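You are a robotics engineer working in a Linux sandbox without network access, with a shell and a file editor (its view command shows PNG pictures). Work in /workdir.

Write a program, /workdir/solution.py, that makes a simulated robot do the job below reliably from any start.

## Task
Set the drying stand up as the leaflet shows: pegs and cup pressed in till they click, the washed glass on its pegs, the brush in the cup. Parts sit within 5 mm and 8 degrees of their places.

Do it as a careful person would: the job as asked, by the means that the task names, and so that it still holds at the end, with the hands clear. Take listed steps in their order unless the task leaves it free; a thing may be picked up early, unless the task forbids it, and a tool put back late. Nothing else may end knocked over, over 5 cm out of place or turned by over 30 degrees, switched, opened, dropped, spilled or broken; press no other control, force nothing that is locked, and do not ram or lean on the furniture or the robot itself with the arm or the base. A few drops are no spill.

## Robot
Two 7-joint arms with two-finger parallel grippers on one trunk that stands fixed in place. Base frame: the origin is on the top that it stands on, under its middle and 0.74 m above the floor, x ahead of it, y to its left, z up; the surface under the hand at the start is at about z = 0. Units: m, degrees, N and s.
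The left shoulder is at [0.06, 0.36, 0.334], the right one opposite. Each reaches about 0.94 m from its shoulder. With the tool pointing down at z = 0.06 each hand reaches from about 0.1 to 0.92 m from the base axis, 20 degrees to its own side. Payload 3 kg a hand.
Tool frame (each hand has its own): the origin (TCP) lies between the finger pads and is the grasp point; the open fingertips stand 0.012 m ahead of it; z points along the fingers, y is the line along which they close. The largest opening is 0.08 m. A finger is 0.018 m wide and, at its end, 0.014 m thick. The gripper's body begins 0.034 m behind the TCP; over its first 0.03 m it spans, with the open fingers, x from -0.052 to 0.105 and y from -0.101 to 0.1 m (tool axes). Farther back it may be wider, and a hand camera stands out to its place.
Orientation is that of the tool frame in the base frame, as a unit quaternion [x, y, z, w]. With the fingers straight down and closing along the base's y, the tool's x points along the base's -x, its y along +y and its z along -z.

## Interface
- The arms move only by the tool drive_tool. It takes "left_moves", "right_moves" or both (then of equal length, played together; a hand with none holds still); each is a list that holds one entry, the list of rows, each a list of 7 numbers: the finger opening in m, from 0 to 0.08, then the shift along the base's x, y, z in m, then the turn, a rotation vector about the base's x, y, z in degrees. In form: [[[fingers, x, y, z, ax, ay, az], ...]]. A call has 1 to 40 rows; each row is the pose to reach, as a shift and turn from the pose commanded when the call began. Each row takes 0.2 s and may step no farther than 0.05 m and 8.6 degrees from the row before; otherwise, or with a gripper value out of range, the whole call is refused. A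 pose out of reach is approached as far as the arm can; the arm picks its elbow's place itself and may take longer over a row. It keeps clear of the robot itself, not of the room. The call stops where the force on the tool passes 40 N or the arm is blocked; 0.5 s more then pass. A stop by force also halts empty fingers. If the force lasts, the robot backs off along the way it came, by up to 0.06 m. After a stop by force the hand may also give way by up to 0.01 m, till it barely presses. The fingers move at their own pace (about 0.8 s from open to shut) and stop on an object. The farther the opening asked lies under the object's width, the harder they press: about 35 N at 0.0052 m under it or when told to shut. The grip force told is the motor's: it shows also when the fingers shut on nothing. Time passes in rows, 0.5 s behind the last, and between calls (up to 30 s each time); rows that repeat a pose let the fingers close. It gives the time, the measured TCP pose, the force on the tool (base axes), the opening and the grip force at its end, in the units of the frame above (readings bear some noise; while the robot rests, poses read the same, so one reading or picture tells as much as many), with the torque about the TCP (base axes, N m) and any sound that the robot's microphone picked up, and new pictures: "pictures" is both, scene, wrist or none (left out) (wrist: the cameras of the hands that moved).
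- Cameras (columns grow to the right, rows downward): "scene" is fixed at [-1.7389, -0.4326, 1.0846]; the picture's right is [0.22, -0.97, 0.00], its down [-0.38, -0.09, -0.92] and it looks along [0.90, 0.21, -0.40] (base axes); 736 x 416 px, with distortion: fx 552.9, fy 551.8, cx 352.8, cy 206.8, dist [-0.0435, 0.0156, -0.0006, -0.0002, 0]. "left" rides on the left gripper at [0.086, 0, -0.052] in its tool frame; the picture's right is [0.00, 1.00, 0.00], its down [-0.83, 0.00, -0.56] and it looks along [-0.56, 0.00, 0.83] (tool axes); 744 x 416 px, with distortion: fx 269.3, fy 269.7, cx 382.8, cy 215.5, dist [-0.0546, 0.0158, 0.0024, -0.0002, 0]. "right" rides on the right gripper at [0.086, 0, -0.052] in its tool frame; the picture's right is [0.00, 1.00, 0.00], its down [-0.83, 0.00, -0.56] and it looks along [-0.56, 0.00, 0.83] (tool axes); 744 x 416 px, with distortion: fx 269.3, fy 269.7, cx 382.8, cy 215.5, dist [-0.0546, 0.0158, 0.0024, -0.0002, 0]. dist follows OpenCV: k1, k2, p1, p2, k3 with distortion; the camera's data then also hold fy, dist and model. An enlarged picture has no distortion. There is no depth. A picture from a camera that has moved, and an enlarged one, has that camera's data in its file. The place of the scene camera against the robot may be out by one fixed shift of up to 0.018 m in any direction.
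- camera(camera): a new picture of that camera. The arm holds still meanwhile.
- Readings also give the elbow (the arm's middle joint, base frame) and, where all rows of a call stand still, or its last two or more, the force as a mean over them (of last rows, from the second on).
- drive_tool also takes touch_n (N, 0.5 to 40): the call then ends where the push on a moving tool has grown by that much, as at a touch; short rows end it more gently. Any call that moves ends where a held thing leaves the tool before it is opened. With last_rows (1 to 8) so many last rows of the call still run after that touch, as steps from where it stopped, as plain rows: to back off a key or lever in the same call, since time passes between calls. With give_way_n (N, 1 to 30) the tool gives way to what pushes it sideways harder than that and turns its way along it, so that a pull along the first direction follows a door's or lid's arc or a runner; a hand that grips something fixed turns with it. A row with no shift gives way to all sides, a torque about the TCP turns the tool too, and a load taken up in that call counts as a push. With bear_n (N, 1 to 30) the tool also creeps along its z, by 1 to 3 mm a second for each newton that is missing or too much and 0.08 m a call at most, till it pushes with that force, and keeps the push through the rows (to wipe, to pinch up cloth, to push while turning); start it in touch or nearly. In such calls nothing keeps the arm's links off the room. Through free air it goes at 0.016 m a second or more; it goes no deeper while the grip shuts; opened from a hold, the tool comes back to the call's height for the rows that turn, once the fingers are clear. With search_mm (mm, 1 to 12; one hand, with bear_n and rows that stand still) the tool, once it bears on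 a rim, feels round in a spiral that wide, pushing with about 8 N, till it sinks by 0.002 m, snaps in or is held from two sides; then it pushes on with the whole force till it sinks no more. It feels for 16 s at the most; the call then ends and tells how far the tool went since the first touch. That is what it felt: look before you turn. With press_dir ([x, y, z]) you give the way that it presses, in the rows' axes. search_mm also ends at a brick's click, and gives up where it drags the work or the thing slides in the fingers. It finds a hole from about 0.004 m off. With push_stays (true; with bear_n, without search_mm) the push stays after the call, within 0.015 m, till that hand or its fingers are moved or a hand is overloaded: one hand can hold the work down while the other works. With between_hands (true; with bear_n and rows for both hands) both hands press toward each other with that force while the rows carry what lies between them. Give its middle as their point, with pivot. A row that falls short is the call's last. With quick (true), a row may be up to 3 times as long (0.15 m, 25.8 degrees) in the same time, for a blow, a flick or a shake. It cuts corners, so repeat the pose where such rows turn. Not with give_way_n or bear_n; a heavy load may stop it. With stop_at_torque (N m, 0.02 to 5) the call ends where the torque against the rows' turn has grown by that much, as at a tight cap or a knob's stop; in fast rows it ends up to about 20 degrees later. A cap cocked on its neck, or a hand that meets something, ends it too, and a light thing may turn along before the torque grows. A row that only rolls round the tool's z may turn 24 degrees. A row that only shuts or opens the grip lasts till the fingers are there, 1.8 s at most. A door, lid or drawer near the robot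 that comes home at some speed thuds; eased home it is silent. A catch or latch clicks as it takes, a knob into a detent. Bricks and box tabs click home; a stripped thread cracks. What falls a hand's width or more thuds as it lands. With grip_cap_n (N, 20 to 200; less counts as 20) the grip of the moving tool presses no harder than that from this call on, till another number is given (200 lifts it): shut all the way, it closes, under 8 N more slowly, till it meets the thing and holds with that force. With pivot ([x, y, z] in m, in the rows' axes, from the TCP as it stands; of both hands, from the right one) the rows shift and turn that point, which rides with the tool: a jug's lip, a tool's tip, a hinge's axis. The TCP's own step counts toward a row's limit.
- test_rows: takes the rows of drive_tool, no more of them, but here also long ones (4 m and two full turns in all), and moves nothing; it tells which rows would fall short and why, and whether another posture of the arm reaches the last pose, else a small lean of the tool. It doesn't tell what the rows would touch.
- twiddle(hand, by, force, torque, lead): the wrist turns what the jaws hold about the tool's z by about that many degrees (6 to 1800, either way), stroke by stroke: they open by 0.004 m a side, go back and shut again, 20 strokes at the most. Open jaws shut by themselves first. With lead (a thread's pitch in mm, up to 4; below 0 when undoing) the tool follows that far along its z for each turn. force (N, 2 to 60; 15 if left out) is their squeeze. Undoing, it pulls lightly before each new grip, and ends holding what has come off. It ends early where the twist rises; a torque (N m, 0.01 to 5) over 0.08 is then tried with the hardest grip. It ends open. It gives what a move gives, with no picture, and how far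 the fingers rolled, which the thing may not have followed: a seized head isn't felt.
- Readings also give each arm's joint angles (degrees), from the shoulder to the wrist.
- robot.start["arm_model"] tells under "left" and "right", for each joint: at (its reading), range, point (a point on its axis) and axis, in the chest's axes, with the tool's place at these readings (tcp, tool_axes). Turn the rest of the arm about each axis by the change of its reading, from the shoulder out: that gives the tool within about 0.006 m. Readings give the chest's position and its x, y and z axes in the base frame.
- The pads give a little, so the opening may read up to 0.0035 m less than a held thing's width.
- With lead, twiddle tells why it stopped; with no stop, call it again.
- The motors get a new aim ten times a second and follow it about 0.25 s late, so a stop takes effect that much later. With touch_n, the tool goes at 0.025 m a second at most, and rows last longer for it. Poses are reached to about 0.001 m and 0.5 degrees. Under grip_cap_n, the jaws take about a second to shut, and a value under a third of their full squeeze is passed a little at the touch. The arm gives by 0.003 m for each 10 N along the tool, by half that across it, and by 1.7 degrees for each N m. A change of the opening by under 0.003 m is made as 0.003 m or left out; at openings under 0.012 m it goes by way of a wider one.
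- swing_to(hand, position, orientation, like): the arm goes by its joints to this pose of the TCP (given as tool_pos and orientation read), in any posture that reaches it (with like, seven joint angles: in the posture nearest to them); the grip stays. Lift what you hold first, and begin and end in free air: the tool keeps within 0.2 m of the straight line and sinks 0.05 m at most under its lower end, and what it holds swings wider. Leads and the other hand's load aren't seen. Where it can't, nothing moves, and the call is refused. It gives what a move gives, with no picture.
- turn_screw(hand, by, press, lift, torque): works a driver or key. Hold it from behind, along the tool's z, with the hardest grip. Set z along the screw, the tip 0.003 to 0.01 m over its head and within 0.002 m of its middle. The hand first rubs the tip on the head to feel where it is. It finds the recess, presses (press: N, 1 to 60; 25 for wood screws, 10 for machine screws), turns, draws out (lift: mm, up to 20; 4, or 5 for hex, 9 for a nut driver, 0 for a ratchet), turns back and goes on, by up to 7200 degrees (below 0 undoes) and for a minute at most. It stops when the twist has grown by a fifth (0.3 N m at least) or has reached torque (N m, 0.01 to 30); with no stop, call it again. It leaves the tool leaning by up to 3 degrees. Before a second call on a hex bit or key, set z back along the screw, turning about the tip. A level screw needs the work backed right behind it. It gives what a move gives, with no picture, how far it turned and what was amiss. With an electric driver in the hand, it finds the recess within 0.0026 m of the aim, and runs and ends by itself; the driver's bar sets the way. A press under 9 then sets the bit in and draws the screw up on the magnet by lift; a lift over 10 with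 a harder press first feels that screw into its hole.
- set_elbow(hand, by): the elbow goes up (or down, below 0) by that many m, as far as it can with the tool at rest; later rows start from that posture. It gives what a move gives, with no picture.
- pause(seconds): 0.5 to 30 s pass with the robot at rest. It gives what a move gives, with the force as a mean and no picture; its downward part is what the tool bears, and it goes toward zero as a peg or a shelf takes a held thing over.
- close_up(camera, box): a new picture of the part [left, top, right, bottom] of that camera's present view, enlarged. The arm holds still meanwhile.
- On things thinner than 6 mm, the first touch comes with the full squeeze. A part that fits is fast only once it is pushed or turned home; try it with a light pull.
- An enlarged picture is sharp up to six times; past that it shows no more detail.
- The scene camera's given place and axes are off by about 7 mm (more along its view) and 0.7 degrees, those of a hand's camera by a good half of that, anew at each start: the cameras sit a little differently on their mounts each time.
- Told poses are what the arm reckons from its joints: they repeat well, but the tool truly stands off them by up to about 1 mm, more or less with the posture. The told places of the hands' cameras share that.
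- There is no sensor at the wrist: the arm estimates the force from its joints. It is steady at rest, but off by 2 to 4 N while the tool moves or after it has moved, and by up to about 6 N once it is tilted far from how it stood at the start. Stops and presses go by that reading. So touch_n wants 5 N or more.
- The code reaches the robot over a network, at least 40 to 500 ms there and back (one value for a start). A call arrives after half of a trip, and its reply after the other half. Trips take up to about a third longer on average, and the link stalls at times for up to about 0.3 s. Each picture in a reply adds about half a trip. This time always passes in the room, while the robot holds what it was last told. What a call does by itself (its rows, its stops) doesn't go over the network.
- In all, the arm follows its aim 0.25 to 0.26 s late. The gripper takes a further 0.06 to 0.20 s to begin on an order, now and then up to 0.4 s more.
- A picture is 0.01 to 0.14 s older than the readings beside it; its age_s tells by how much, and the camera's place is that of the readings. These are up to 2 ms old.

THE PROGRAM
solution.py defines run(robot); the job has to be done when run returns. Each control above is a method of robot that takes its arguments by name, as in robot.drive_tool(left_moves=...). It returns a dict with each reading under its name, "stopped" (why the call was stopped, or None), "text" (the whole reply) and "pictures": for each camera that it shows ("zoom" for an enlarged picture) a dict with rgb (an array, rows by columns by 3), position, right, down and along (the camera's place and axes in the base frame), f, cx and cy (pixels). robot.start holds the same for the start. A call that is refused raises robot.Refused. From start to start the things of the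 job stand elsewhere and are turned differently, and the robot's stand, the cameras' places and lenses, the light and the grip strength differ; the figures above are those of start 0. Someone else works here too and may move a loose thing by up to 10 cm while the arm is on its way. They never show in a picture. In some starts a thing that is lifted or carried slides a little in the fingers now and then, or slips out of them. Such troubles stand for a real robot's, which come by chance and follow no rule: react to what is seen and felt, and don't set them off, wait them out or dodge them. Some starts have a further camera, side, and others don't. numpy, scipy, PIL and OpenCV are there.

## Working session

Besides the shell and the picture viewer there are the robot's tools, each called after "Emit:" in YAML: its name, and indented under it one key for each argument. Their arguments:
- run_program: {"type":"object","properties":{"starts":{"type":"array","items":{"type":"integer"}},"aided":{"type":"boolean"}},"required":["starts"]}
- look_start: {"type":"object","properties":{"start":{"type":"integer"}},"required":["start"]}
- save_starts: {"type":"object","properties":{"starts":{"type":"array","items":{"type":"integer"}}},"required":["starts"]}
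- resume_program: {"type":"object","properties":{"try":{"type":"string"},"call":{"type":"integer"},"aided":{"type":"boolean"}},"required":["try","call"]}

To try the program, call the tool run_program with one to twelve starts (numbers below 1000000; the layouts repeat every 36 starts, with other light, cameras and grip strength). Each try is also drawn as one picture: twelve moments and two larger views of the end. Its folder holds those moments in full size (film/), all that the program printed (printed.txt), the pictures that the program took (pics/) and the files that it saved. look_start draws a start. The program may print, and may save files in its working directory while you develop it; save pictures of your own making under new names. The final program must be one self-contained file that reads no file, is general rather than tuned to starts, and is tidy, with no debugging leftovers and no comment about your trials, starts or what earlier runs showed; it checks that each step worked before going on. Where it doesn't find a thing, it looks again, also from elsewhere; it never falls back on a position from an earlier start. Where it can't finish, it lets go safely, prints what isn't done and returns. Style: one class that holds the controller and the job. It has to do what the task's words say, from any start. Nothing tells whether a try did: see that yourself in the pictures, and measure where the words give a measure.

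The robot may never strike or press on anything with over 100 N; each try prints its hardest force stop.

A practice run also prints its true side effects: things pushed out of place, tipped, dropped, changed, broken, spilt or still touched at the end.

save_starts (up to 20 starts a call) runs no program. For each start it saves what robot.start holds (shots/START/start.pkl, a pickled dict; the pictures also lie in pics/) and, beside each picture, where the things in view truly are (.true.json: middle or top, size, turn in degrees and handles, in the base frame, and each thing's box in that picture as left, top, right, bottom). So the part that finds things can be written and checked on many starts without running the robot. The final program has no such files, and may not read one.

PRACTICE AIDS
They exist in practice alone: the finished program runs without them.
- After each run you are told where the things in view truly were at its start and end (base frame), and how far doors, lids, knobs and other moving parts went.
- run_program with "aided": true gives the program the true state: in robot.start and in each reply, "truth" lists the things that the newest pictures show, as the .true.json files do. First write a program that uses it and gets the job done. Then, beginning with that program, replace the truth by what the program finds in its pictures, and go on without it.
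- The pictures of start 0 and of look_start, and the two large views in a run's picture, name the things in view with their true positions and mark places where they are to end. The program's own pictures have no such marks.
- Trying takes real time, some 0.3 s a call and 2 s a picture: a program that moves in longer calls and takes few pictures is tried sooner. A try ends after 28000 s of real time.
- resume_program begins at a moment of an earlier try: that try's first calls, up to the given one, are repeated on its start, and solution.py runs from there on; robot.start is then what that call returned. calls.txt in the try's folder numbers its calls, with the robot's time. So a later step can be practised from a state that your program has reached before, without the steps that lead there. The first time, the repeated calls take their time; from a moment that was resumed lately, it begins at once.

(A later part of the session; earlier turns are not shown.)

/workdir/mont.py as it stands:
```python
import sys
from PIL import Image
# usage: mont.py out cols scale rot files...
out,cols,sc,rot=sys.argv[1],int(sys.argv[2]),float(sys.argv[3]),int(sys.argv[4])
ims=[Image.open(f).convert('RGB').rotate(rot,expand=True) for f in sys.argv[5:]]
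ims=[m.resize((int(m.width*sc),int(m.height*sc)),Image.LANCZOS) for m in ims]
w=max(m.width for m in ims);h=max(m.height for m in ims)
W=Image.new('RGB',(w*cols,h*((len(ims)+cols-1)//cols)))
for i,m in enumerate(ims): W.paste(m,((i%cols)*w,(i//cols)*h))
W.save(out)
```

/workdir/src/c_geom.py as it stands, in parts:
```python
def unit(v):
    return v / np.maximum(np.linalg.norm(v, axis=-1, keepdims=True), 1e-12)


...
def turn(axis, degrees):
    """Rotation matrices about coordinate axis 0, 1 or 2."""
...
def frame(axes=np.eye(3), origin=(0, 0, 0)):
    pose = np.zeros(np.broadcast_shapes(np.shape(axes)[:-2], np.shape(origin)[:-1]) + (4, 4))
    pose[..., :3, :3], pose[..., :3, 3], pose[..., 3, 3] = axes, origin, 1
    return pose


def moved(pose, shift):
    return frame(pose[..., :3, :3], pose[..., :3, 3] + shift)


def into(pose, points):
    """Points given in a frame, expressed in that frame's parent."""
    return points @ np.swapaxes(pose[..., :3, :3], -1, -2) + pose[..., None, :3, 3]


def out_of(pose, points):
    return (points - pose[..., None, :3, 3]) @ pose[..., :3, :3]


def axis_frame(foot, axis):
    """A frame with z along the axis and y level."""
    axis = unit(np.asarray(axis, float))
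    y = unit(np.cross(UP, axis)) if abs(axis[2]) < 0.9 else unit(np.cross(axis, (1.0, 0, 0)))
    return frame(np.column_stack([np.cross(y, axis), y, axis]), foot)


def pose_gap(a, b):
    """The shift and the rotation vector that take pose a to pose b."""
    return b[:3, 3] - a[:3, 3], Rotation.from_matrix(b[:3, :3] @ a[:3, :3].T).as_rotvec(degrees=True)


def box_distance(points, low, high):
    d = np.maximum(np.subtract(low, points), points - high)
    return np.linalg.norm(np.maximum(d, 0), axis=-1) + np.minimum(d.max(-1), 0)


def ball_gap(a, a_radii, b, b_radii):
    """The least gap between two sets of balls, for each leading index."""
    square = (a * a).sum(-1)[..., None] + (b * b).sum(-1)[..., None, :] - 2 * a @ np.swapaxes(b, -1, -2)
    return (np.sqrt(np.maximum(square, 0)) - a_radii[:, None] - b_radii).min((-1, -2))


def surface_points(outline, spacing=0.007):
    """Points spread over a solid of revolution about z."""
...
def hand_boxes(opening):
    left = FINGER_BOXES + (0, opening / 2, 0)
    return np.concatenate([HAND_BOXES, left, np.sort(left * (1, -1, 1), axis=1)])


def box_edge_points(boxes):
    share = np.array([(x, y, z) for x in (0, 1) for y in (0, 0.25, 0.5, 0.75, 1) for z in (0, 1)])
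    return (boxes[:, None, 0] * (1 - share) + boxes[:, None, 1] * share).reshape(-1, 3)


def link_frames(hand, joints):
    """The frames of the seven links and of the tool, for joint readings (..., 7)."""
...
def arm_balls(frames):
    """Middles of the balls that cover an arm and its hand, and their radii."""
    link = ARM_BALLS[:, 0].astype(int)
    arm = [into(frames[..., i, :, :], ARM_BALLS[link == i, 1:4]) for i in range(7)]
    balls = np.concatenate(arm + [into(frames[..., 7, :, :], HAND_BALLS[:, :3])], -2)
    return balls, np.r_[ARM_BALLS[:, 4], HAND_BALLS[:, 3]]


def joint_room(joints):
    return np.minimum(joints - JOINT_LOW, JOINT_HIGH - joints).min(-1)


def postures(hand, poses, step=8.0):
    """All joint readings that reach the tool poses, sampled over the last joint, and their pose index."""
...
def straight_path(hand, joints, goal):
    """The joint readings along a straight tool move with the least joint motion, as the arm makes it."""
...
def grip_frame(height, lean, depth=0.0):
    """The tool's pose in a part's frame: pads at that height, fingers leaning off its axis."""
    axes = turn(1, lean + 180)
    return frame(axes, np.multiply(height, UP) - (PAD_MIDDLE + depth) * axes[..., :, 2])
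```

```bash
cd /workdir/src; cat > e_class.py <<'E'
class DryingStand:
    """The controller of the two arms and the job that they do."""

    def __init__(self, robot):
        self.robot = robot
        self.now = robot.start
        self.stand = None
        self.parts = []
        self.held = dict.fromkeys(HANDS)
        self.opening = dict.fromkeys(HANDS, OPEN)
        self.mount = {hand: frame() for hand in HANDS}
        self.white = {hand: np.ones(3) for hand in HANDS}
        self.random = np.random.default_rng(0)

    # ----- Readings and moves -----

    def joints(self, hand):
        return np.array(self.now[hand + "_joint angles"], float)

    def tool(self, hand):
        return frame(Rotation.from_quat(self.now[hand + "_orientation"]).as_matrix(), self.now[hand + "_tool_pos"])

    def drive(self, hand, goal=None, opening=None, step=0.03, rest=0, **options):
        """Moves the tool straight to the goal and tells why it was stopped, if it was."""
        shift, spin = pose_gap(self.tool(hand), goal) if goal is not None else (np.zeros(3), np.zeros(3))
        if opening is not None:
            self.opening[hand] = float(np.clip(opening, 0, OPEN))
        count = min(int(max(np.linalg.norm(shift) / step, np.linalg.norm(spin) / 7)) + 1, 40 - rest)
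        shares = list(np.arange(1, count + 1) / count) + [1.0] * rest
        rows = [[self.opening[hand], *(np.r_[shift, spin] * share).tolist()] for share in shares]
        self.now = self.robot.drive_tool(**{hand + "_moves": [rows]}, **options)
        return self.now["stopped"]

    def swing(self, hand, joints):
        goal = link_frames(hand, joints)[7]
        self.now = self.robot.swing_to(
            hand=hand, position=goal[:3, 3].tolist(), like=joints.tolist(),
            orientation=Rotation.from_matrix(goal[:3, :3]).as_quat().tolist())
        if self.now["stopped"]:
            raise RuntimeError(f"the {hand} arm was stopped: {self.now['stopped']}")

    def travel(self, hand, joints):
        """Takes the arm to these joint readings along a route that is free."""
        self.make_way(hand, joints)
        for _ in range(12):
            route = self.route(hand, self.joints(hand), joints)
            if route is None:
                raise RuntimeError(f"the {hand} arm has no free route")
            for corner in route:
                self.swing(hand, corner)
                if np.abs(self.joints(hand) - corner).max() > 6 and corner is not route[-1]:
                    break
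            else:
                return
        raise RuntimeError(f"the {hand} arm does not follow its route")

    def make_way(self, hand, joints):
        """Parks the other arm unless it is parked."""
        other = HANDS[hand == "left"]
        if joints is not PARKED and np.abs(self.joints(other) - PARKED).max() > 8:
            self.travel(other, PARKED)

    # ----- Clearances -----

    def room_distance(self, points):
        """How far points are from the table, the board, the base, the leaflet and the walls."""
        if self.stand is None:
            return points[..., 2] - LEAFLET_TOP * (points[..., 0] > 0.48) - 0.14 * (points[..., 0] <= 0.48)
        p = out_of(self.stand, points.reshape(-1, 3))
        x, y, z = p.T
        lean = np.radians(LEAFLET_LEAN)
        face = (LEAFLET_FOOT - x) * np.cos(lean) + (z - BOARD_TOP) * np.sin(lean)
        leaflet = np.max([face, np.abs(y) - LEAFLET_HALF, z - LEAFLET_TOP], 0)
        boxes = [box_distance(p, *box) for box in (BOARD, BASE, NEXT_TABLE)]
        return np.min([z, BACK_WALL - x, y - SIDE_WALL, leaflet, *boxes], 0).reshape(points.shape[:-1])

    def clutter(self, skip=None):
        """Points on the holders and on all parts that are not in a hand."""
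        if self.stand is None:
            return np.full((1, 3), 10.0)
        points = [into(self.stand, surface_points(np.array([(BOARD_TOP + 0.005, r), (top, r)])) + (x, y, 0))
                  for x, y, r, top in HOLDERS + [BRUSH_HOLDER]]
        carried = [load.part for load in self.held.values() if load]
        for part in self.parts:
            if part is not skip and part.pose is not None and not any(part is p for p in carried):
                points.append(into(part.pose, surface_points(KINDS[part.name].outline)))
        return np.concatenate(points)

    def hand_clearance(self, poses, opening, skip=None):
        """The least distance of the hand from the room and the parts, at each tool pose."""
        boxes = hand_boxes(opening)
        gap = np.minimum(self.room_distance(into(poses, box_edge_points(boxes))).min(-1), 0.04)
        points = self.clutter(skip)
        tree = cKDTree(points)
        for i in np.flatnonzero(gap > 0):
            near = tree.query_ball_point(poses[i, :3, 3] - 0.06 * poses[i, :3, 2], 0.15)
            if near:
                local = out_of(poses[i], points[near])
                gap[i] = min(gap[i], box_distance(local[:, None], boxes[:, 0], boxes[:, 1]).min())
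        return gap

    def load_clearance(self, hand, poses):
        """The least distance of the held part from the room and the other parts."""
        load = self.held[hand]
        if not load:
            return np.full(len(poses), 0.04)
        points = into(poses @ load.pose, surface_points(KINDS[load.part.name].outline, 0.012))
        return np.minimum(self.room_distance(points), cKDTree(self.clutter()).query(points)[0]).min(-1)

    def arm_slack(self, hand, joints, other_joints=PARKED):
        """How much more than needed the arm keeps off the room, the parts and the robot itself."""
        other = HANDS[hand == "left"]
        balls, radii = arm_balls(link_frames(hand, joints))
        links = len(ARM_BALLS)
        arm = balls[:, 8:links]
        room = np.minimum(self.room_distance(arm), cKDTree(self.clutter()).query(arm)[0]) - radii[8:links]
        other_balls, other_radii = arm_balls(link_frames(other, other_joints))
        fixed = np.concatenate([MAST_BALLS] + [FOOT_BALLS + np.r_[ARM_FOOT[h], 0] for h in HANDS])
        return np.min([
            room.min(-1) - 0.022,
            ball_gap(balls[:, 8:], radii[8:], fixed[:, :3], fixed[:, 3]) - 0.012,
            ball_gap(balls[:, 8:], radii[8:], other_balls, other_radii) - 0.02,
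            ball_gap(balls[:, FOREARM + 2:], radii[FOREARM + 2:], balls[:, :10], radii[:10]) - 0.012,
            ball_gap(balls[:, links:], radii[links:], balls[:, 14:FOREARM + 3], radii[14:FOREARM + 3]) - 0.005], 0)

    # ----- Planning -----

    def route(self, hand, start, goal):
        """The corners of a free route in joint space, cut into swings that stay near a straight line."""
        other = self.joints(HANDS[hand == "left"])

        def slack(joints):
            poses = link_frames(hand, joints)[:, 7]
            near = np.minimum(self.hand_clearance(poses, self.opening[hand]), self.load_clearance(hand, poses))
            return np.minimum(self.arm_slack(hand, joints, other), near - 0.025)

        def line(a, b):
            return np.linspace(a, b, int(np.abs((b - a) * (1, 1, 1, 1, 0.6, 0.6, 0.3)).max() / 2) + 2)

        ends = np.minimum(slack(np.array([start, goal])) - 0.002, 0)

        def free(a, b):
            path = line(a, b)
            need = np.minimum(*[np.minimum(end + 0.0005 * np.abs(path - q).max(1), 0) for end, q in zip(ends, (start, goal))])
            return all((slack(path[i::4]) >= need[i::4]).all() for i in range(min(4, len(path))))

        def swings(a, b):
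            tips = link_frames(hand, line(a, b))[:, 7, :3, 3]
            stray = np.linalg.norm(tips - np.linspace(tips[0], tips[-1], len(tips)), axis=1).max()
            if stray < 0.12 and tips[:, 2].min() > min(tips[0, 2], tips[-1, 2]) - 0.025 and np.abs(b - a).max() < 150:
                return [b]
            return swings(a, (a + b) / 2) + swings((a + b) / 2, b)

        def raised(joints, height):
            path = straight_path(hand, joints, moved(link_frames(hand, joints)[7], height * UP))
            return joints if path is None or joint_room(path[-1]) < 3 else path[-1]

        def corners():
            yield []
            for height in (0.05, 0.11, 0.2):
                a, b = raised(start, height), raised(goal, height)
                yield from ([a], [b], [a, b])
            for count in range(150):
                a, b = raised(start, 0.1 * (count % 3)), raised(goal, 0.1 * (count % 3))
                middle = (a + b) / 2 + (PARKED - (a + b) / 2) * self.random.random() * (1, 1, 1, 1, 1, 1, 0)
                middle = np.clip(middle + self.random.normal(0, 3 + count / 3, 7), JOINT_LOW + 5, JOINT_HIGH - 5)
                if slack(middle[None])[0] > 0:
                    yield [a, middle, b] if count % 3 else [middle]

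        for via in corners():
            points = [start, *via, goal]
            legs = [leg for leg in zip(points[:-1], points[1:]) if np.abs(leg[1] - leg[0]).max() > 0.3]
            if all(free(a, b) for a, b in legs):
                return [corner for a, b in legs for corner in swings(a, b)]
        return None

    def reach(self, hand, poses, near=None):
        """For each tool pose the best posture that is free, and its cost; infinite where there is none."""
        cost, best = np.full(len(poses), np.inf), np.zeros((len(poses), 7))
        joints, index = postures(hand, poses)
        if len(joints):
            slack = self.arm_slack(hand, joints)
            strain = (((joints - JOINT_EASY) / 90) ** 2 @ JOINT_WEIGHT + (np.maximum(18 - joint_room(joints), 0) / 10) ** 2
                      + (np.maximum(0.03 - slack, 0) / 0.02) ** 2)
            if near is not None:
                strain += np.abs(joints - near) @ (1, 1, 1, 1, 0.7, 0.7, 0.4) / 150
            for i in np.argsort(-strain):
                if slack[i] > 0:
                    cost[index[i]], best[index[i]] = strain[i], joints[i]
        return cost, best

    def way_down(self, hand, joints, height, opening, skip):
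        """The posture that far above a pose from which the hand comes straight down to it, if that way is free."""
        path = straight_path(hand, joints, moved(link_frames(hand, joints)[7], height * UP))
        if path is None or joint_room(path).min() < 3 or self.arm_slack(hand, path).min() < -0.002:
            return None
        return path[-1] if self.hand_clearance(link_frames(hand, path)[:, 7], opening, skip).min() > 0.002 else None

    @staticmethod
    def grips(name):
        """The grips of a kind of part at which neither fingers nor hand meet the rest of it."""
        points = surface_points(KINDS[name].outline, 0.003)
        found = []
        for height, width in KINDS[name].grips:
            wider = np.hypot(points[:, 0], points[:, 1]) > width / 2 + 0.0003
            boxes = hand_boxes(width)
            for lean in range(-100, 101, 10):
                for depth in (0.0, 0.003):
                    pose = grip_frame(height, lean, depth)
                    gaps = box_distance(out_of(pose, points)[:, None], boxes[:, 0], boxes[:, 1])
                    if gaps[:, :len(HAND_BOXES)].min() > 0.004 and gaps[wider].min(initial=1) > 0.0015:
                        cost = (abs(lean) / 70) ** 2 + depth / 0.006 + (height - KINDS[name].grips[0, 0]) / 0.05
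                        found.append(Record(pose=pose, width=width, lean=lean, cost=cost))
        return found

    def stances(self, hand, part, part_pose, grips, rolls, spare):
        """The cost and posture of each grip (rows) at each roll about the part's axis (columns)."""
        poses = part_pose @ frame(turn(2, rolls))[None] @ np.array([grip.pose for grip in grips])[:, None]
        cost, joints = np.full(poses.shape[:2], np.inf), np.zeros(poses.shape[:2] + (7,))
        gap = np.full(cost.shape, -1.0)
        usable = (np.abs(poses[..., 2, 1]) < 0.55) & (poses[..., 2, 2] < -0.15)
        for width in {grip.width for grip in grips}:
            chosen = usable & np.array([[grip.width == width] for grip in grips])
            if chosen.any():
                gap[chosen] = self.hand_clearance(poses[chosen], width + spare, part)
        chosen = gap > 0.0025
        cost[chosen], joints[chosen] = self.reach(hand, poses[chosen])
        cost += (np.maximum(0.008 - gap, 0) / 0.004) ** 2 + (poses[..., 2, 1] / 0.3) ** 2
        return cost, joints

    def plan(self, part, goal, rise, hands=HANDS):
        """The best hand, grip and postures to take a part where it is and to put it at the goal pose."""
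        grips, rolls = self.grips(part.name), np.arange(0, 360, 15.0)
        offers = []
        for hand in hands:
            take_cost, take = self.stances(hand, part, part.pose, grips, rolls, 0.016)
            able = np.flatnonzero(np.isfinite(take_cost).any(1))
            if len(able):
                put_cost, put = self.stances(hand, part, goal, [grips[g] for g in able], rolls, 0.016)
                for row, g in enumerate(able):
                    offers += [(grips[g].cost + take_cost[g, i] + put_cost[row, j], hand, grips[g], take[g, i], put[row, j])
                               for i in np.argsort(take_cost[g])[:3] for j in np.argsort(put_cost[row])[:3]]
        for cost, hand, grip, take, put in sorted(offers, key=lambda offer: offer[0])[:30]:
            if np.isfinite(cost):
                over_take = self.way_down(hand, take, 0.06, grip.width + 0.016, part)
                over_put = self.way_down(hand, put, rise, grip.width + 0.016, part)
                if over_take is not None and over_put is not None:
                    return Record(cost=cost, hand=hand, grip=grip, take=take, put=put, over_take=over_take, over_put=over_put)
        return None

E
cd /workdir; cat > offl.py <<'E'
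import json,glob,pickle,time,sys
exec(''.join(open(f).read() for f in sorted(glob.glob('/workdir/src/[a-h]_*.py'))))
np.set_printoptions(precision=3,suppress=True,linewidth=200)
NM={'long white peg':'long peg','short yellow peg':'short peg','black brush cup':'cup','red stem brush':'brush'}
def kname(n): return NM.get(n) or (n.split()[0]+' glass' if 'glass' in n else None)
def things(s):
    th={}
    for f in glob.glob(f'/workdir/shots/{s%36}/pics/*.true.json'):
        for t in json.load(open(f))['things']: th[(t['name'],tuple(t['centre']))]=t
    return list(th.values())
def tpose(t,sign=-1):
    az=np.radians(t['yaw']+90*sign);tl=np.radians(t['tilt']);a=np.array([np.cos(az)*np.sin(tl),np.sin(az)*np.sin(tl),np.cos(tl)])
    return axis_frame(np.array(t['centre'])-a*KINDS[kname(t['name'])].length/2,a)
def fake(s):
    st=pickle.load(open(f'/workdir/shots/{s}/start.pkl','rb'))
    J=DryingStand(Record(start=st));th=things(s)
    c=[t for t in th if 'board' in t['name']][0]['centre'];J.stand=frame(origin=(c[0]-0.11,c[1],0))
    J.parts=[Record(name=kname(t['name']),pose=tpose(t,1 if 20<t['tilt']<50 else -1),done=False) for t in th if kname(t['name'])]
    return J
E
cat > t_plan.py <<'E'
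exec(open('offl.py').read())
ORDER=[('long peg',0,-.012),('long peg',2,-.012),('cup',1,-.012),('short peg',3,-.012),('short peg',4,-.012),('short peg',5,-.012),('green glass',0,.01),('blue glass',2,.01),('brush',1,.004),('orange glass',3,.01),('purple glass',4,.01),('pink glass',5,.01)]
for s in range(int(sys.argv[1]),36,2):
    J=fake(s);out=[];t=time.time()
    for name,k,dz in ORDER:
        c=[p for p in J.parts if p.name==name and not p.done]
        if not c: continue
        goal=J.stand@frame(origin=SOCKETS[k]+dz*UP)
        pl=J.plan(c[0],goal,0.09 if k<3 and dz>0 else 0.05)
        if pl is None: out.append(f'{name}:NONE{c[0].pose[:2,3].round(2)}')
        elif dz<0 or c[0].pose[2,2]<0.9 or pl.cost>3: out.append(f'{name[:2]}{pl.hand[0].upper()}{pl.grip.lean}:{pl.cost:.0f}')
        c[0].pose=goal;c[0].done=True
    print(s,' '.join(out),f'{time.time()-t:.0f}s',flush=True)
E
export OPENBLAS_NUM_THREADS=1; python3 t_plan.py 0 > o0.txt & python3 t_plan.py 1 > o1.txt; wait; cat o0.txt o1.txt | sort -n
```

```text
Still running in the background as job /tmp/bash_jobs.1000/1cfd2fa2457c (pid 1486).
```

```bash
cd /workdir; cat o0.txt o1.txt | sort -n
```

```text
0 loL70:8 cup:NONE[0.12 0.24] shR60:6 short peg:NONE[0.21 0.07] shL70:9 56s
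1 loL70:6 long peg:NONE[0.43 0.27] cuR60:5 shR60:3 shR50:3 shL60:3 purple glass:NONE[ 0.14 -0.22] 56s
2 long peg:NONE[0.43 0.21] long peg:NONE[0.44 0.07] cup:NONE[0.44 0.39] short peg:NONE[0.37 0.38] shL80:9 short peg:NONE[0.18 0.27] puR70:6 44s
3 long peg:NONE[0.39 0.36] long peg:NONE[0.29 0.35] cup:NONE[0.14 0.24] short peg:NONE[ 0.42 -0.04] shL60:5 shR70:6 43s
4 long peg:NONE[ 0.48 -0.08] long peg:NONE[ 0.5  -0.01] cup:NONE[0.34 0.22] short peg:NONE[0.4  0.14] shR60:3 short peg:NONE[ 0.15 -0.12] 42s
5 long peg:NONE[0.43 0.32] long peg:NONE[0.44 0.16] cup:NONE[0.33 0.35] shL60:4 short peg:NONE[0.09 0.12] shL-40:3 52s
6 loL80:6 long peg:NONE[0.28 0.19] cuR-40:4 shR60:2 short peg:NONE[ 0.15 -0.12] short peg:NONE[0.11 0.16] pink glass:NONE[ 0.43 -0.44] 36s
7 long peg:NONE[0.27 0.3 ] long peg:NONE[0.18 0.14] cup:NONE[0.42 0.12] shR60:5 shL70:3 short peg:NONE[0.48 0.04] piR10:1 38s
8 long peg:NONE[0.5  0.12] loR80:6 cuR-40:2 shL-40:2 shL70:3 shL-30:2 54s
9 loL80:7 long peg:NONE[0.39 0.25] cuR60:5 short peg:NONE[0.22 0.32] shR-40:3 short peg:NONE[0.28 0.41] 52s
10 long peg:NONE[0.22 0.24] long peg:NONE[0.14 0.06] cup:NONE[0.43 0.31] short peg:NONE[ 0.45 -0.02] short peg:NONE[ 0.14 -0.1 ] shR70:6 43s
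11 long peg:NONE[0.39 0.17] long peg:NONE[0.51 0.32] cuL60:5 short peg:NONE[0.22 0.41] shL-50:3 shL80:7 puR80:5 41s
12 loL70:4 long peg:NONE[0.29 0.46] cuL60:5 shL60:5 short peg:NONE[0.49 0.06] shL-40:3 puL80:5 42s
13 long peg:NONE[0.25 0.17] long peg:NONE[0.3  0.19] cup:NONE[0.45 0.07] shR70:5 shR-50:3 shL60:2 48s
14 long peg:NONE[0.43 0.09] long peg:NONE[0.46 0.24] cup:NONE[0.49 0.11] short peg:NONE[0.22 0.35] shL-10:1 shL60:2 52s
15 loR70:5 long peg:NONE[0.2  0.17] cup:NONE[0.33 0.03] shL60:2 shR70:6 short peg:NONE[0.29 0.1 ] 37s
16 loR-50:4 loR70:6 cup:NONE[0.35 0.18] shL60:2 shL60:2 shL60:3 56s
17 loL70:5 long peg:NONE[0.51 0.34] cup:NONE[ 0.47 -0.02] short peg:NONE[0.06 0.16] shR70:3 shL70:5 37s
18 long peg:NONE[0.33 0.06] loR-50:1 cup:NONE[0.31 0.25] shR60:2 short peg:NONE[0.22 0.33] short peg:NONE[0.45 0.02] 41s
19 long peg:NONE[0.47 0.11] long peg:NONE[0.26 0.23] cuR60:5 shL60:3 short peg:NONE[0.07 0.18] short peg:NONE[0.21 0.37] 53s
20 long peg:NONE[0.34 0.3 ] long peg:NONE[0.48 0.12] cuR60:5 shR60:2 shL70:7 shR70:8 43s
21 long peg:NONE[0.31 0.4 ] long peg:NONE[0.42 0.31] cup:NONE[0.41 0.2 ] shL-50:3 short peg:NONE[0.19 0.23] shL60:4 41s
22 long peg:NONE[0.19 0.2 ] long peg:NONE[ 0.48 -0.09] cuR60:5 shL-40:2 shR60:3 shL60:2 orR80:5 35s
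23 long peg:NONE[0.34 0.3 ] long peg:NONE[0.22 0.33] cuL60:4 shL80:9 shL80:10 short peg:NONE[0.47 0.15] 49s
24 loR70:5 loL70:7 cuR60:4 shR70:3 shL-30:1 shL70:6 orR70:3 pink glass:NONE[ 0.19 -0.43] 48s
```

```bash
cd /workdir; kill -- -$(cat /tmp/bash_jobs.1000/1cfd2fa2457c/pid); cat > ex4.py <<'E'
from PIL import Image
def run(robot):
    np.set_printoptions(precision=3,suppress=True,linewidth=200)
    J=DryingStand(robot)
    c=[t for t in robot.start['truth'] if 'board' in t['name']][0]['centre'];J.stand=frame(origin=(c[0]-0.11,c[1],0))
    J.travel('right',PARKED);J.travel('left',PARKED);print(J.now['time_s'],J.joints('left'),J.joints('right'))
    J.make_way=lambda *a:None
    a=unit(np.array([0,-1,1.]));u=unit(np.array([0,1,1.]))
    P=frame(np.column_stack([u,np.cross(a,u),a]),np.array([0.3,0,0.2])-a*0.017)
    G=P@frame(turn(2,180))@grip_frame(0.017,-90);print(G)
    cost,q=J.reach('left',G[None]);print(cost,q)
    J.drive('left',opening=0.038);J.travel('left',q[0])
    for roll in (0,180,90):
        Rc=P@frame(turn(2,roll))@grip_frame(0.041,0);back=Rc@frame(origin=(0,0,-0.08))
        cost,q=J.reach('right',back[None]);print(roll,cost,q)
        J.drive('right',opening=0.024);J.travel('right',q[0])
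        rows=[[0.024,*(Rc[:3,2]*d),0,0,0] for d in np.arange(0.04,0.1,0.002)]
        print(robot.test_rows(right_moves=[[[float(x) for x in r] for r in rows]])['text'][:600])
        if roll!=90:
            print(J.drive('right',Rc,step=0.01),pose_gap(J.tool('right'),Rc),[l for l in J.now['text'].split('\n') if not l.startswith(('left_','right_','chest','head','time'))])
            for cam in ('scene','right','left'): Image.fromarray(robot.camera(camera=cam)['pictures'][cam]['rgb']).save(f'{cam}{roll}.png')
            J.drive('right',back)
E
cat src/[a-h]_*.py ex4.py > solution.py
```

```text
(no output)
```

Emit:
run_program:
  starts: [1]
  aided: true

```text
start 1: the program ran to its end; ended at 46 s after 26 calls; force stops 0; side effects: none; picture: runs/007_start1/film.png
truly, at the start (base frame, m): green glass downstem middle [0.447, -0.293, 0.057], turned 121.0 degrees; blue glass mouth tube middle [0.495, -0.128, 0.054], turned -96.0 degrees; orange glass bowl middle [0.383, -0.252, 0.035], turned 100.0 degrees; purple glass reducer middle [0.161, -0.219, 0.012], turned 92.0 degrees; pink glass bowl middle [0.217, -0.195, 0.034], turned 91.0 degrees; red stem brush middle [0.275, -0.188, 0.075], turned -90.0 degrees; long white peg middle [0.447, 0.233, 0.024], turned 106.0 degrees; long white peg middle [0.402, 0.31, 0.024], turned -145.0 degrees; short yellow peg middle [0.332, 0.262, 0.03], turned -86.0 degrees; short yellow peg middle [0.149, 0.186, 0.024], turned 87.0 degrees; short yellow peg middle [0.468, 0.391, 0.019], turned -169.0 degrees; black brush cup middle [0.219, 0.291, 0.024], turned 100.0 degrees; drying stand leaflet middle [0.622, 0.002, 0.144], turned -90.0 degrees; blue work board middle [0.465, 0.002, 0.021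], turned -90.0 degrees; slate drying base middle [0.355, 0.002, 0.021], turned -90.0 degrees
truly, at the end (base frame, m): green glass downstem middle [0.447, -0.293, 0.057], turned 121.0 degrees; blue glass mouth tube middle [0.495, -0.128, 0.054], turned -96.0 degrees; orange glass bowl middle [0.383, -0.252, 0.035], turned 100.0 degrees; purple glass reducer middle [0.161, -0.219, 0.012], turned 92.0 degrees; pink glass bowl middle [0.217, -0.195, 0.034], turned 91.0 degrees; red stem brush middle [0.275, -0.188, 0.075], turned -90.0 degrees; long white peg middle [0.447, 0.233, 0.024], turned 106.0 degrees; long white peg middle [0.402, 0.31, 0.024], turned -145.0 degrees; short yellow peg middle [0.332, 0.262, 0.03], turned -86.0 degrees; short yellow peg middle [0.149, 0.186, 0.024], turned 87.0 degrees; short yellow peg middle [0.468, 0.391, 0.019], turned -169.0 degrees; black brush cup middle [0.219, 0.291, 0.024], turned 100.0 degrees; slate drying base middle [0.355, 0.002, 0.021], turned -90.0 degrees; blue work board middle [0.465, 0.002, 0.021], turned -90.0 degrees; drying stand leaflet middle [0.622, 0.002, 0.144], turned -90.0 degrees
3.2 [  0.1 -25.1  -0.1 118.1   0.1  86.9  -0.1] [  1.3 -25.   -1.  118.   -0.4  87.    0.5]
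[[-0.     1.    -0.     0.3  ]
 [ 0.707 -0.    -0.707  0.002]
 [-0.707 -0.    -0.707  0.202]
 [ 0.     0.     0.     1.   ]]
[1.158] [[   4.085  -17.891   50.768  157.993  104.501   36.599 -125.   ]]
0 [2.304] [[   3.31   -45.415   37.592  167.83    86.113   58.326 -109.   ]]
every row is in reach
None (array([ 0.001,  0.   , -0.001]), array([ 0.028, -0.044, -0.106])) ["right joints allow a turn about the tool's z of: [240.0, -90.0]"]
180 [2.477] [[ 35.647 -36.519   8.428 168.814  74.419  37.137  75.   ]]
every row is in reach
None (array([ 0., -0., -0.]), array([-0.152, -0.101, -0.392])) ["right joints allow a turn about the tool's z of: [60.0, -260.0]"]
90 [2.45] [[  23.712  -38.141   19.465  168.326   78.914   43.977 -197.   ]]
every row is in reach
```

```bash
cd /workdir; d=runs/007_start1; python3 mont.py v.png 3 0.85 0 $d/{scene0,right0,left0,scene180,right180,left180}.png
```

```text
(no output)
```

View /workdir/v.png

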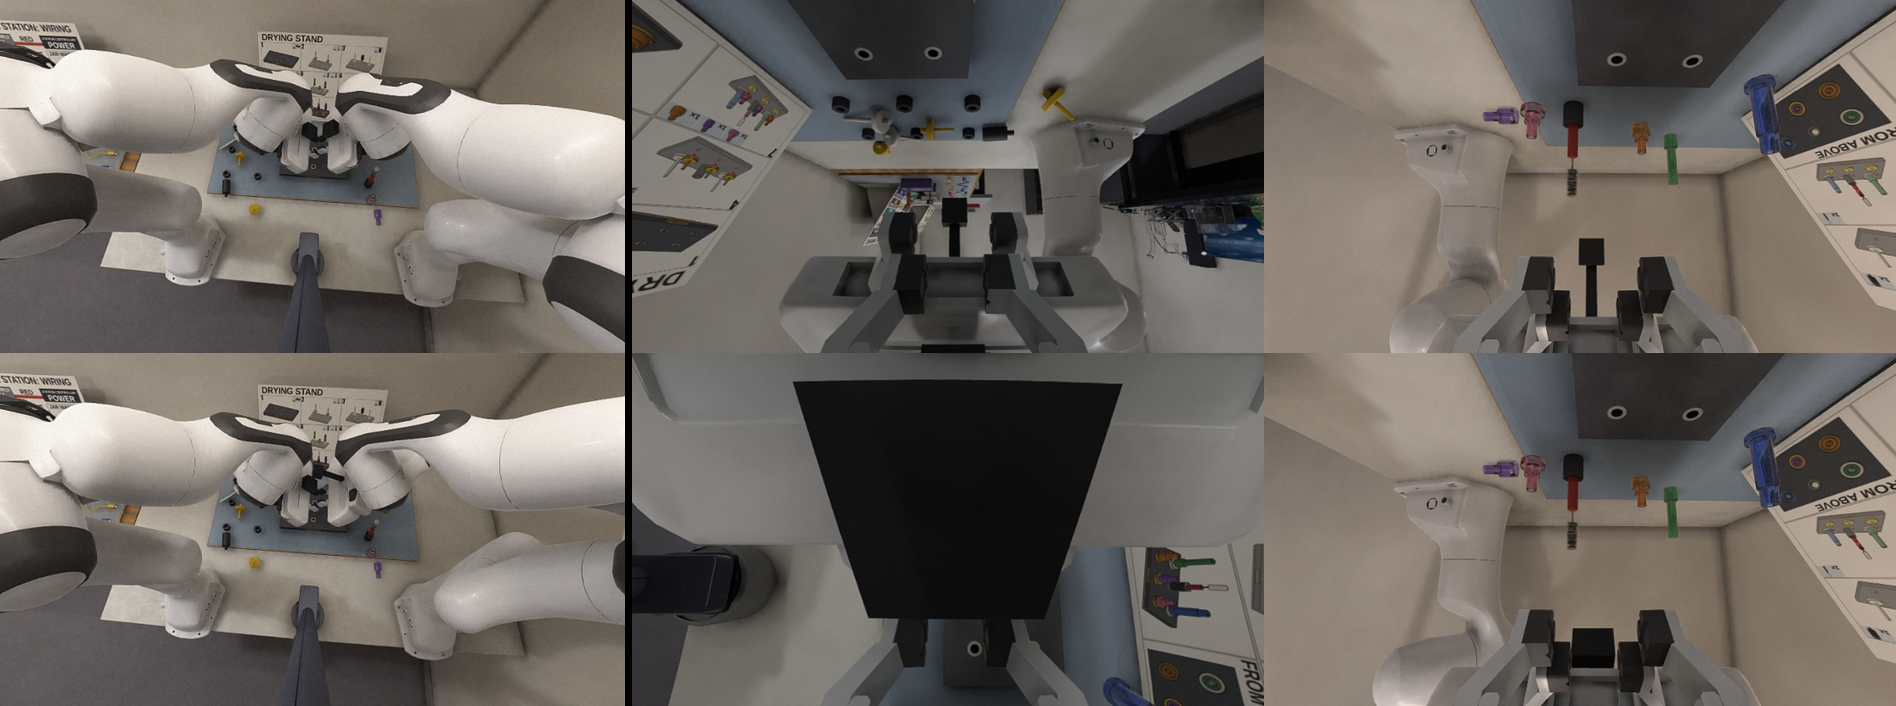

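```bash
cd /workdir; cat > ex5.py <<'E'
import pickle,time
NM={'long white peg':'long peg','short yellow peg':'short peg','black brush cup':'cup','red stem brush':'brush'}
def kname(n): return NM.get(n) or (n.split()[0]+' glass' if 'glass' in n else None)
CAM=frame(turn(1,-CAMERA_LEAN)@turn(2,90),CAMERA_AT)
def aim(J,hand,target,dist,yaws,slants=(0,),sides=(0,)):
    y,s,a=[g.ravel() for g in np.meshgrid(yaws,slants,sides)]
    axes=turn(2,a)@turn(1,s)@turn(2,y-a)@turn(1,180)@turn(2,90)
    poses=frame(axes,target-dist*axes[:,:,2])@np.linalg.inv(CAM)
    cost,q=J.reach(hand,poses,J.joints(hand));cost+=(s/15)**2+np.where(J.hand_clearance(poses,0.08)>0.025,0,np.inf)
    return cost.min(),q[cost.argmin()]
def run(robot):
    J=DryingStand(robot);D=[];t0=time.time()
    def shot(hand,tag,box=None):
        o=robot.close_up(camera=hand,box=box) if box else robot.camera(camera=hand)
        p=o['pictures']['zoom' if box else hand];D.append(dict(tag=tag,hand=hand,pic=p,truth=o['truth'],tool=J.tool(hand),joints=J.joints(hand),opening=J.opening[hand]))
        for t in o['truth']: T[(t['name'],tuple(t['centre']))]=t
        return p
    T={(t['name'],tuple(t['centre'])):t for t in robot.start['truth']}
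    J.travel('right',PARKED);J.travel('left',PARKED)
    J.travel('left',aim(J,'left',np.array([0.32,0,0.03]),0.42,[0])[1]);shot('left','first')
    c=[t for t in T.values() if 'board' in t['name']][0]['centre'];J.stand=frame(origin=(c[0]-0.11,c[1],0));S=J.stand[:3,3]
    for hand,sg in (('left',1),('right',-1)):
        for k,(x,y,yaw) in enumerate(((0.05,0.27,0),(-0.12,0.2,-40))):
            c,q=aim(J,hand,S+(x,y*sg,0),0.36,np.array([-20,0,20])+yaw*sg,(0,8,16),np.arange(0,360,45));J.travel(hand,q);shot(hand,'survey%d'%k)
        J.parts=[Record(name=kname(t['name']),pose=frame(origin=np.array(t['centre'])-UP*KINDS[kname(t['name'])].length/2)) for t in T.values() if kname(t['name']) and t['tilt']<10]
        for k,(yaw,sl) in enumerate(((-80,20),(0,0),(80,20))):
            c,q=aim(J,hand,S+(0,0,0.031),0.23,[yaw*sg],[-sl],[yaw*sg]);print(hand,k,c)
            if np.isfinite(c):
                J.travel(hand,q);shot(hand,'cal%d'%k)
                if k==1: shot(hand,'calz',[232,131,532,299])
    todo=[t for t in T.values() if 'long' in t['name'] or 'cup' in t['name']]+[t for t in T.values() if 'glass' in t['name'] and t['tilt']>5]
    for t in todo[-4:]:
        c,q,hand=min([(*aim(J,h,np.array(t['centre']),0.22,np.arange(0,360,30),(0,12,24),np.arange(0,360,60)),h) for h in HANDS],key=lambda x:x[0])
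        print(t['name'],hand,c)
        if np.isfinite(c): J.travel(hand,q);shot(hand,'close')
    pickle.dump(dict(views=D,stand=J.stand,truth=list(T.values())),open('data.pkl','wb'));print('real',time.time()-t0,time.process_time())
E
cat src/[a-h]_*.py ex5.py > solution.py
```

```text
(no output)
```

Emit:
run_program:
  starts: [17,24]
  aided: true

```text
start 17: the program ran to its end; ended at 51 s after 37 calls; force stops 0; side effects: none; picture: runs/008_start17/film.png
truly, at the start (base frame, m): green glass downstem middle [0.545, -0.441, 0.057], turned 131.0 degrees; blue glass mouth tube middle [0.231, -0.333, 0.054], turned -169.0 degrees; orange glass bowl middle [0.45, -0.392, 0.035], turned 152.0 degrees; purple glass reducer middle [0.342, -0.447, 0.036], turned 80.0 degrees; pink glass bowl middle [0.44, -0.298, 0.034], turned 164.0 degrees; red stem brush middle [0.275, -0.288, 0.075], turned -90.0 degrees; long white peg middle [0.366, 0.307, 0.013], turned 135.0 degrees; long white peg middle [0.464, 0.335, 0.013], turned -78.0 degrees; short yellow peg middle [0.068, 0.186, 0.019], turned 173.0 degrees; short yellow peg middle [0.388, 0.143, 0.03], turned -23.0 degrees; short yellow peg middle [0.221, -0.032, 0.03], turned 37.0 degrees; black brush cup middle [0.471, 0.012, 0.024], turned 177.0 degrees; drying stand leaflet middle [0.622, -0.098, 0.144], turned -90.0 degrees; blue work board middle [0.465, -0.098, 0.021], turned -90.0 degrees; slate drying base middle [0.355, -0.098, 0.021], turned -90.0 degrees
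truly, at the end (base frame, m): green glass downstem middle [0.545, -0.441, 0.057], turned 131.0 degrees; blue glass mouth tube middle [0.231, -0.333, 0.054], turned -169.0 degrees; orange glass bowl middle [0.45, -0.392, 0.035], turned 152.0 degrees; purple glass reducer middle [0.342, -0.447, 0.036], turned 80.0 degrees; pink glass bowl middle [0.44, -0.298, 0.034], turned 164.0 degrees; red stem brush middle [0.275, -0.288, 0.075], turned -90.0 degrees; long white peg middle [0.366, 0.307, 0.013], turned 135.0 degrees; long white peg middle [0.464, 0.335, 0.013], turned -78.0 degrees; short yellow peg middle [0.068, 0.186, 0.019], turned 173.0 degrees; short yellow peg middle [0.388, 0.143, 0.03], turned -23.0 degrees; short yellow peg middle [0.221, -0.032, 0.03], turned 37.0 degrees; black brush cup middle [0.471, 0.012, 0.024], turned 177.0 degrees; drying stand leaflet middle [0.622, -0.098, 0.144], turned -90.0 degrees; blue work board middle [0.465, -0.098, 0.021], turned -90.0 degrees; slate drying base middle [0.355, -0.098, 0.021], turned -90.0 degrees
left 0 2.8204790621561173
left 1 0.9428209195402548
left 2 4.899277863673143
right 0 2.618093451020206
right 1 1.0568878392622352
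right 2 3.3880370906638104
long white peg left 0.7631316421854762
long white peg left 0.4150596564202826
black brush cup left 0.8238262597715771
real 92.65445947647095 4.287352312

start 24: the program ran to its end; ended at 47 s after 37 calls; force stops 0; side effects: none; picture: runs/008_start24/film.png
truly, at the start (base frame, m): green glass downstem middle [0.398, -0.21, 0.057], turned -141.0 degrees; blue glass mouth tube middle [0.253, -0.287, 0.054], turned 71.0 degrees; orange glass bowl middle [0.364, -0.461, 0.014], turned -14.0 degrees; purple glass reducer middle [0.332, -0.295, 0.036], turned 88.0 degrees; pink glass bowl middle [0.195, -0.455, 0.013], turned 1.0 degrees; red stem brush middle [0.225, -0.238, 0.075], turned -90.0 degrees; long white peg middle [0.302, 0.194, 0.024], turned 12.0 degrees; long white peg middle [0.368, 0.263, 0.024], turned -148.0 degrees; short yellow peg middle [0.168, 0.171, 0.03], turned 163.0 degrees; short yellow peg middle [0.256, 0.315, 0.03], turned 148.0 degrees; short yellow peg middle [0.415, 0.163, 0.03], turned -28.0 degrees; black brush cup middle [0.178, 0.08, 0.024], turned 102.0 degrees; drying stand leaflet middle [0.572, -0.048, 0.144], turned -90.0 degrees; blue work board middle [0.415, -0.048, 0.021], turned -90.0 degrees; slate drying base middle [0.305, -0.048, 0.021], turned -90.0 degrees
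truly, at the end (base frame, m): green glass downstem middle [0.398, -0.21, 0.057], turned -141.0 degrees; blue glass mouth tube middle [0.253, -0.287, 0.054], turned 71.0 degrees; orange glass bowl middle [0.364, -0.461, 0.014], turned -14.0 degrees; purple glass reducer middle [0.332, -0.295, 0.036], turned 88.0 degrees; pink glass bowl middle [0.195, -0.455, 0.013], turned 1.0 degrees; red stem brush middle [0.225, -0.238, 0.075], turned -90.0 degrees; long white peg middle [0.302, 0.194, 0.024], turned 12.0 degrees; long white peg middle [0.368, 0.263, 0.024], turned -148.0 degrees; short yellow peg middle [0.168, 0.171, 0.03], turned 163.0 degrees; short yellow peg middle [0.256, 0.315, 0.03], turned 148.0 degrees; short yellow peg middle [0.415, 0.163, 0.03], turned -28.0 degrees; black brush cup middle [0.178, 0.08, 0.024], turned 102.0 degrees; slate drying base middle [0.305, -0.048, 0.021], turned -90.0 degrees
left 0 2.767316084876123
left 1 0.8019376555031783
left 2 5.122069710155936
right 0 2.7018048779916524
right 1 0.9017532471033342
right 2 3.408380270292003
long white peg left 0.6693717036370979
black brush cup left 0.7948016129845423
orange glass bowl right 0.7119136097301317
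pink glass bowl right 1.4129441180772153
real 89.03823137283325 4.37313786
```

```bash
cd /workdir; d=$(ls -d runs/*_start24 | tail -1); python3 mont.py v.png 3 0.88 180 $(ls $d/pics/*.png | grep -v 000_ | head -15)
```

```text
(no output)
```

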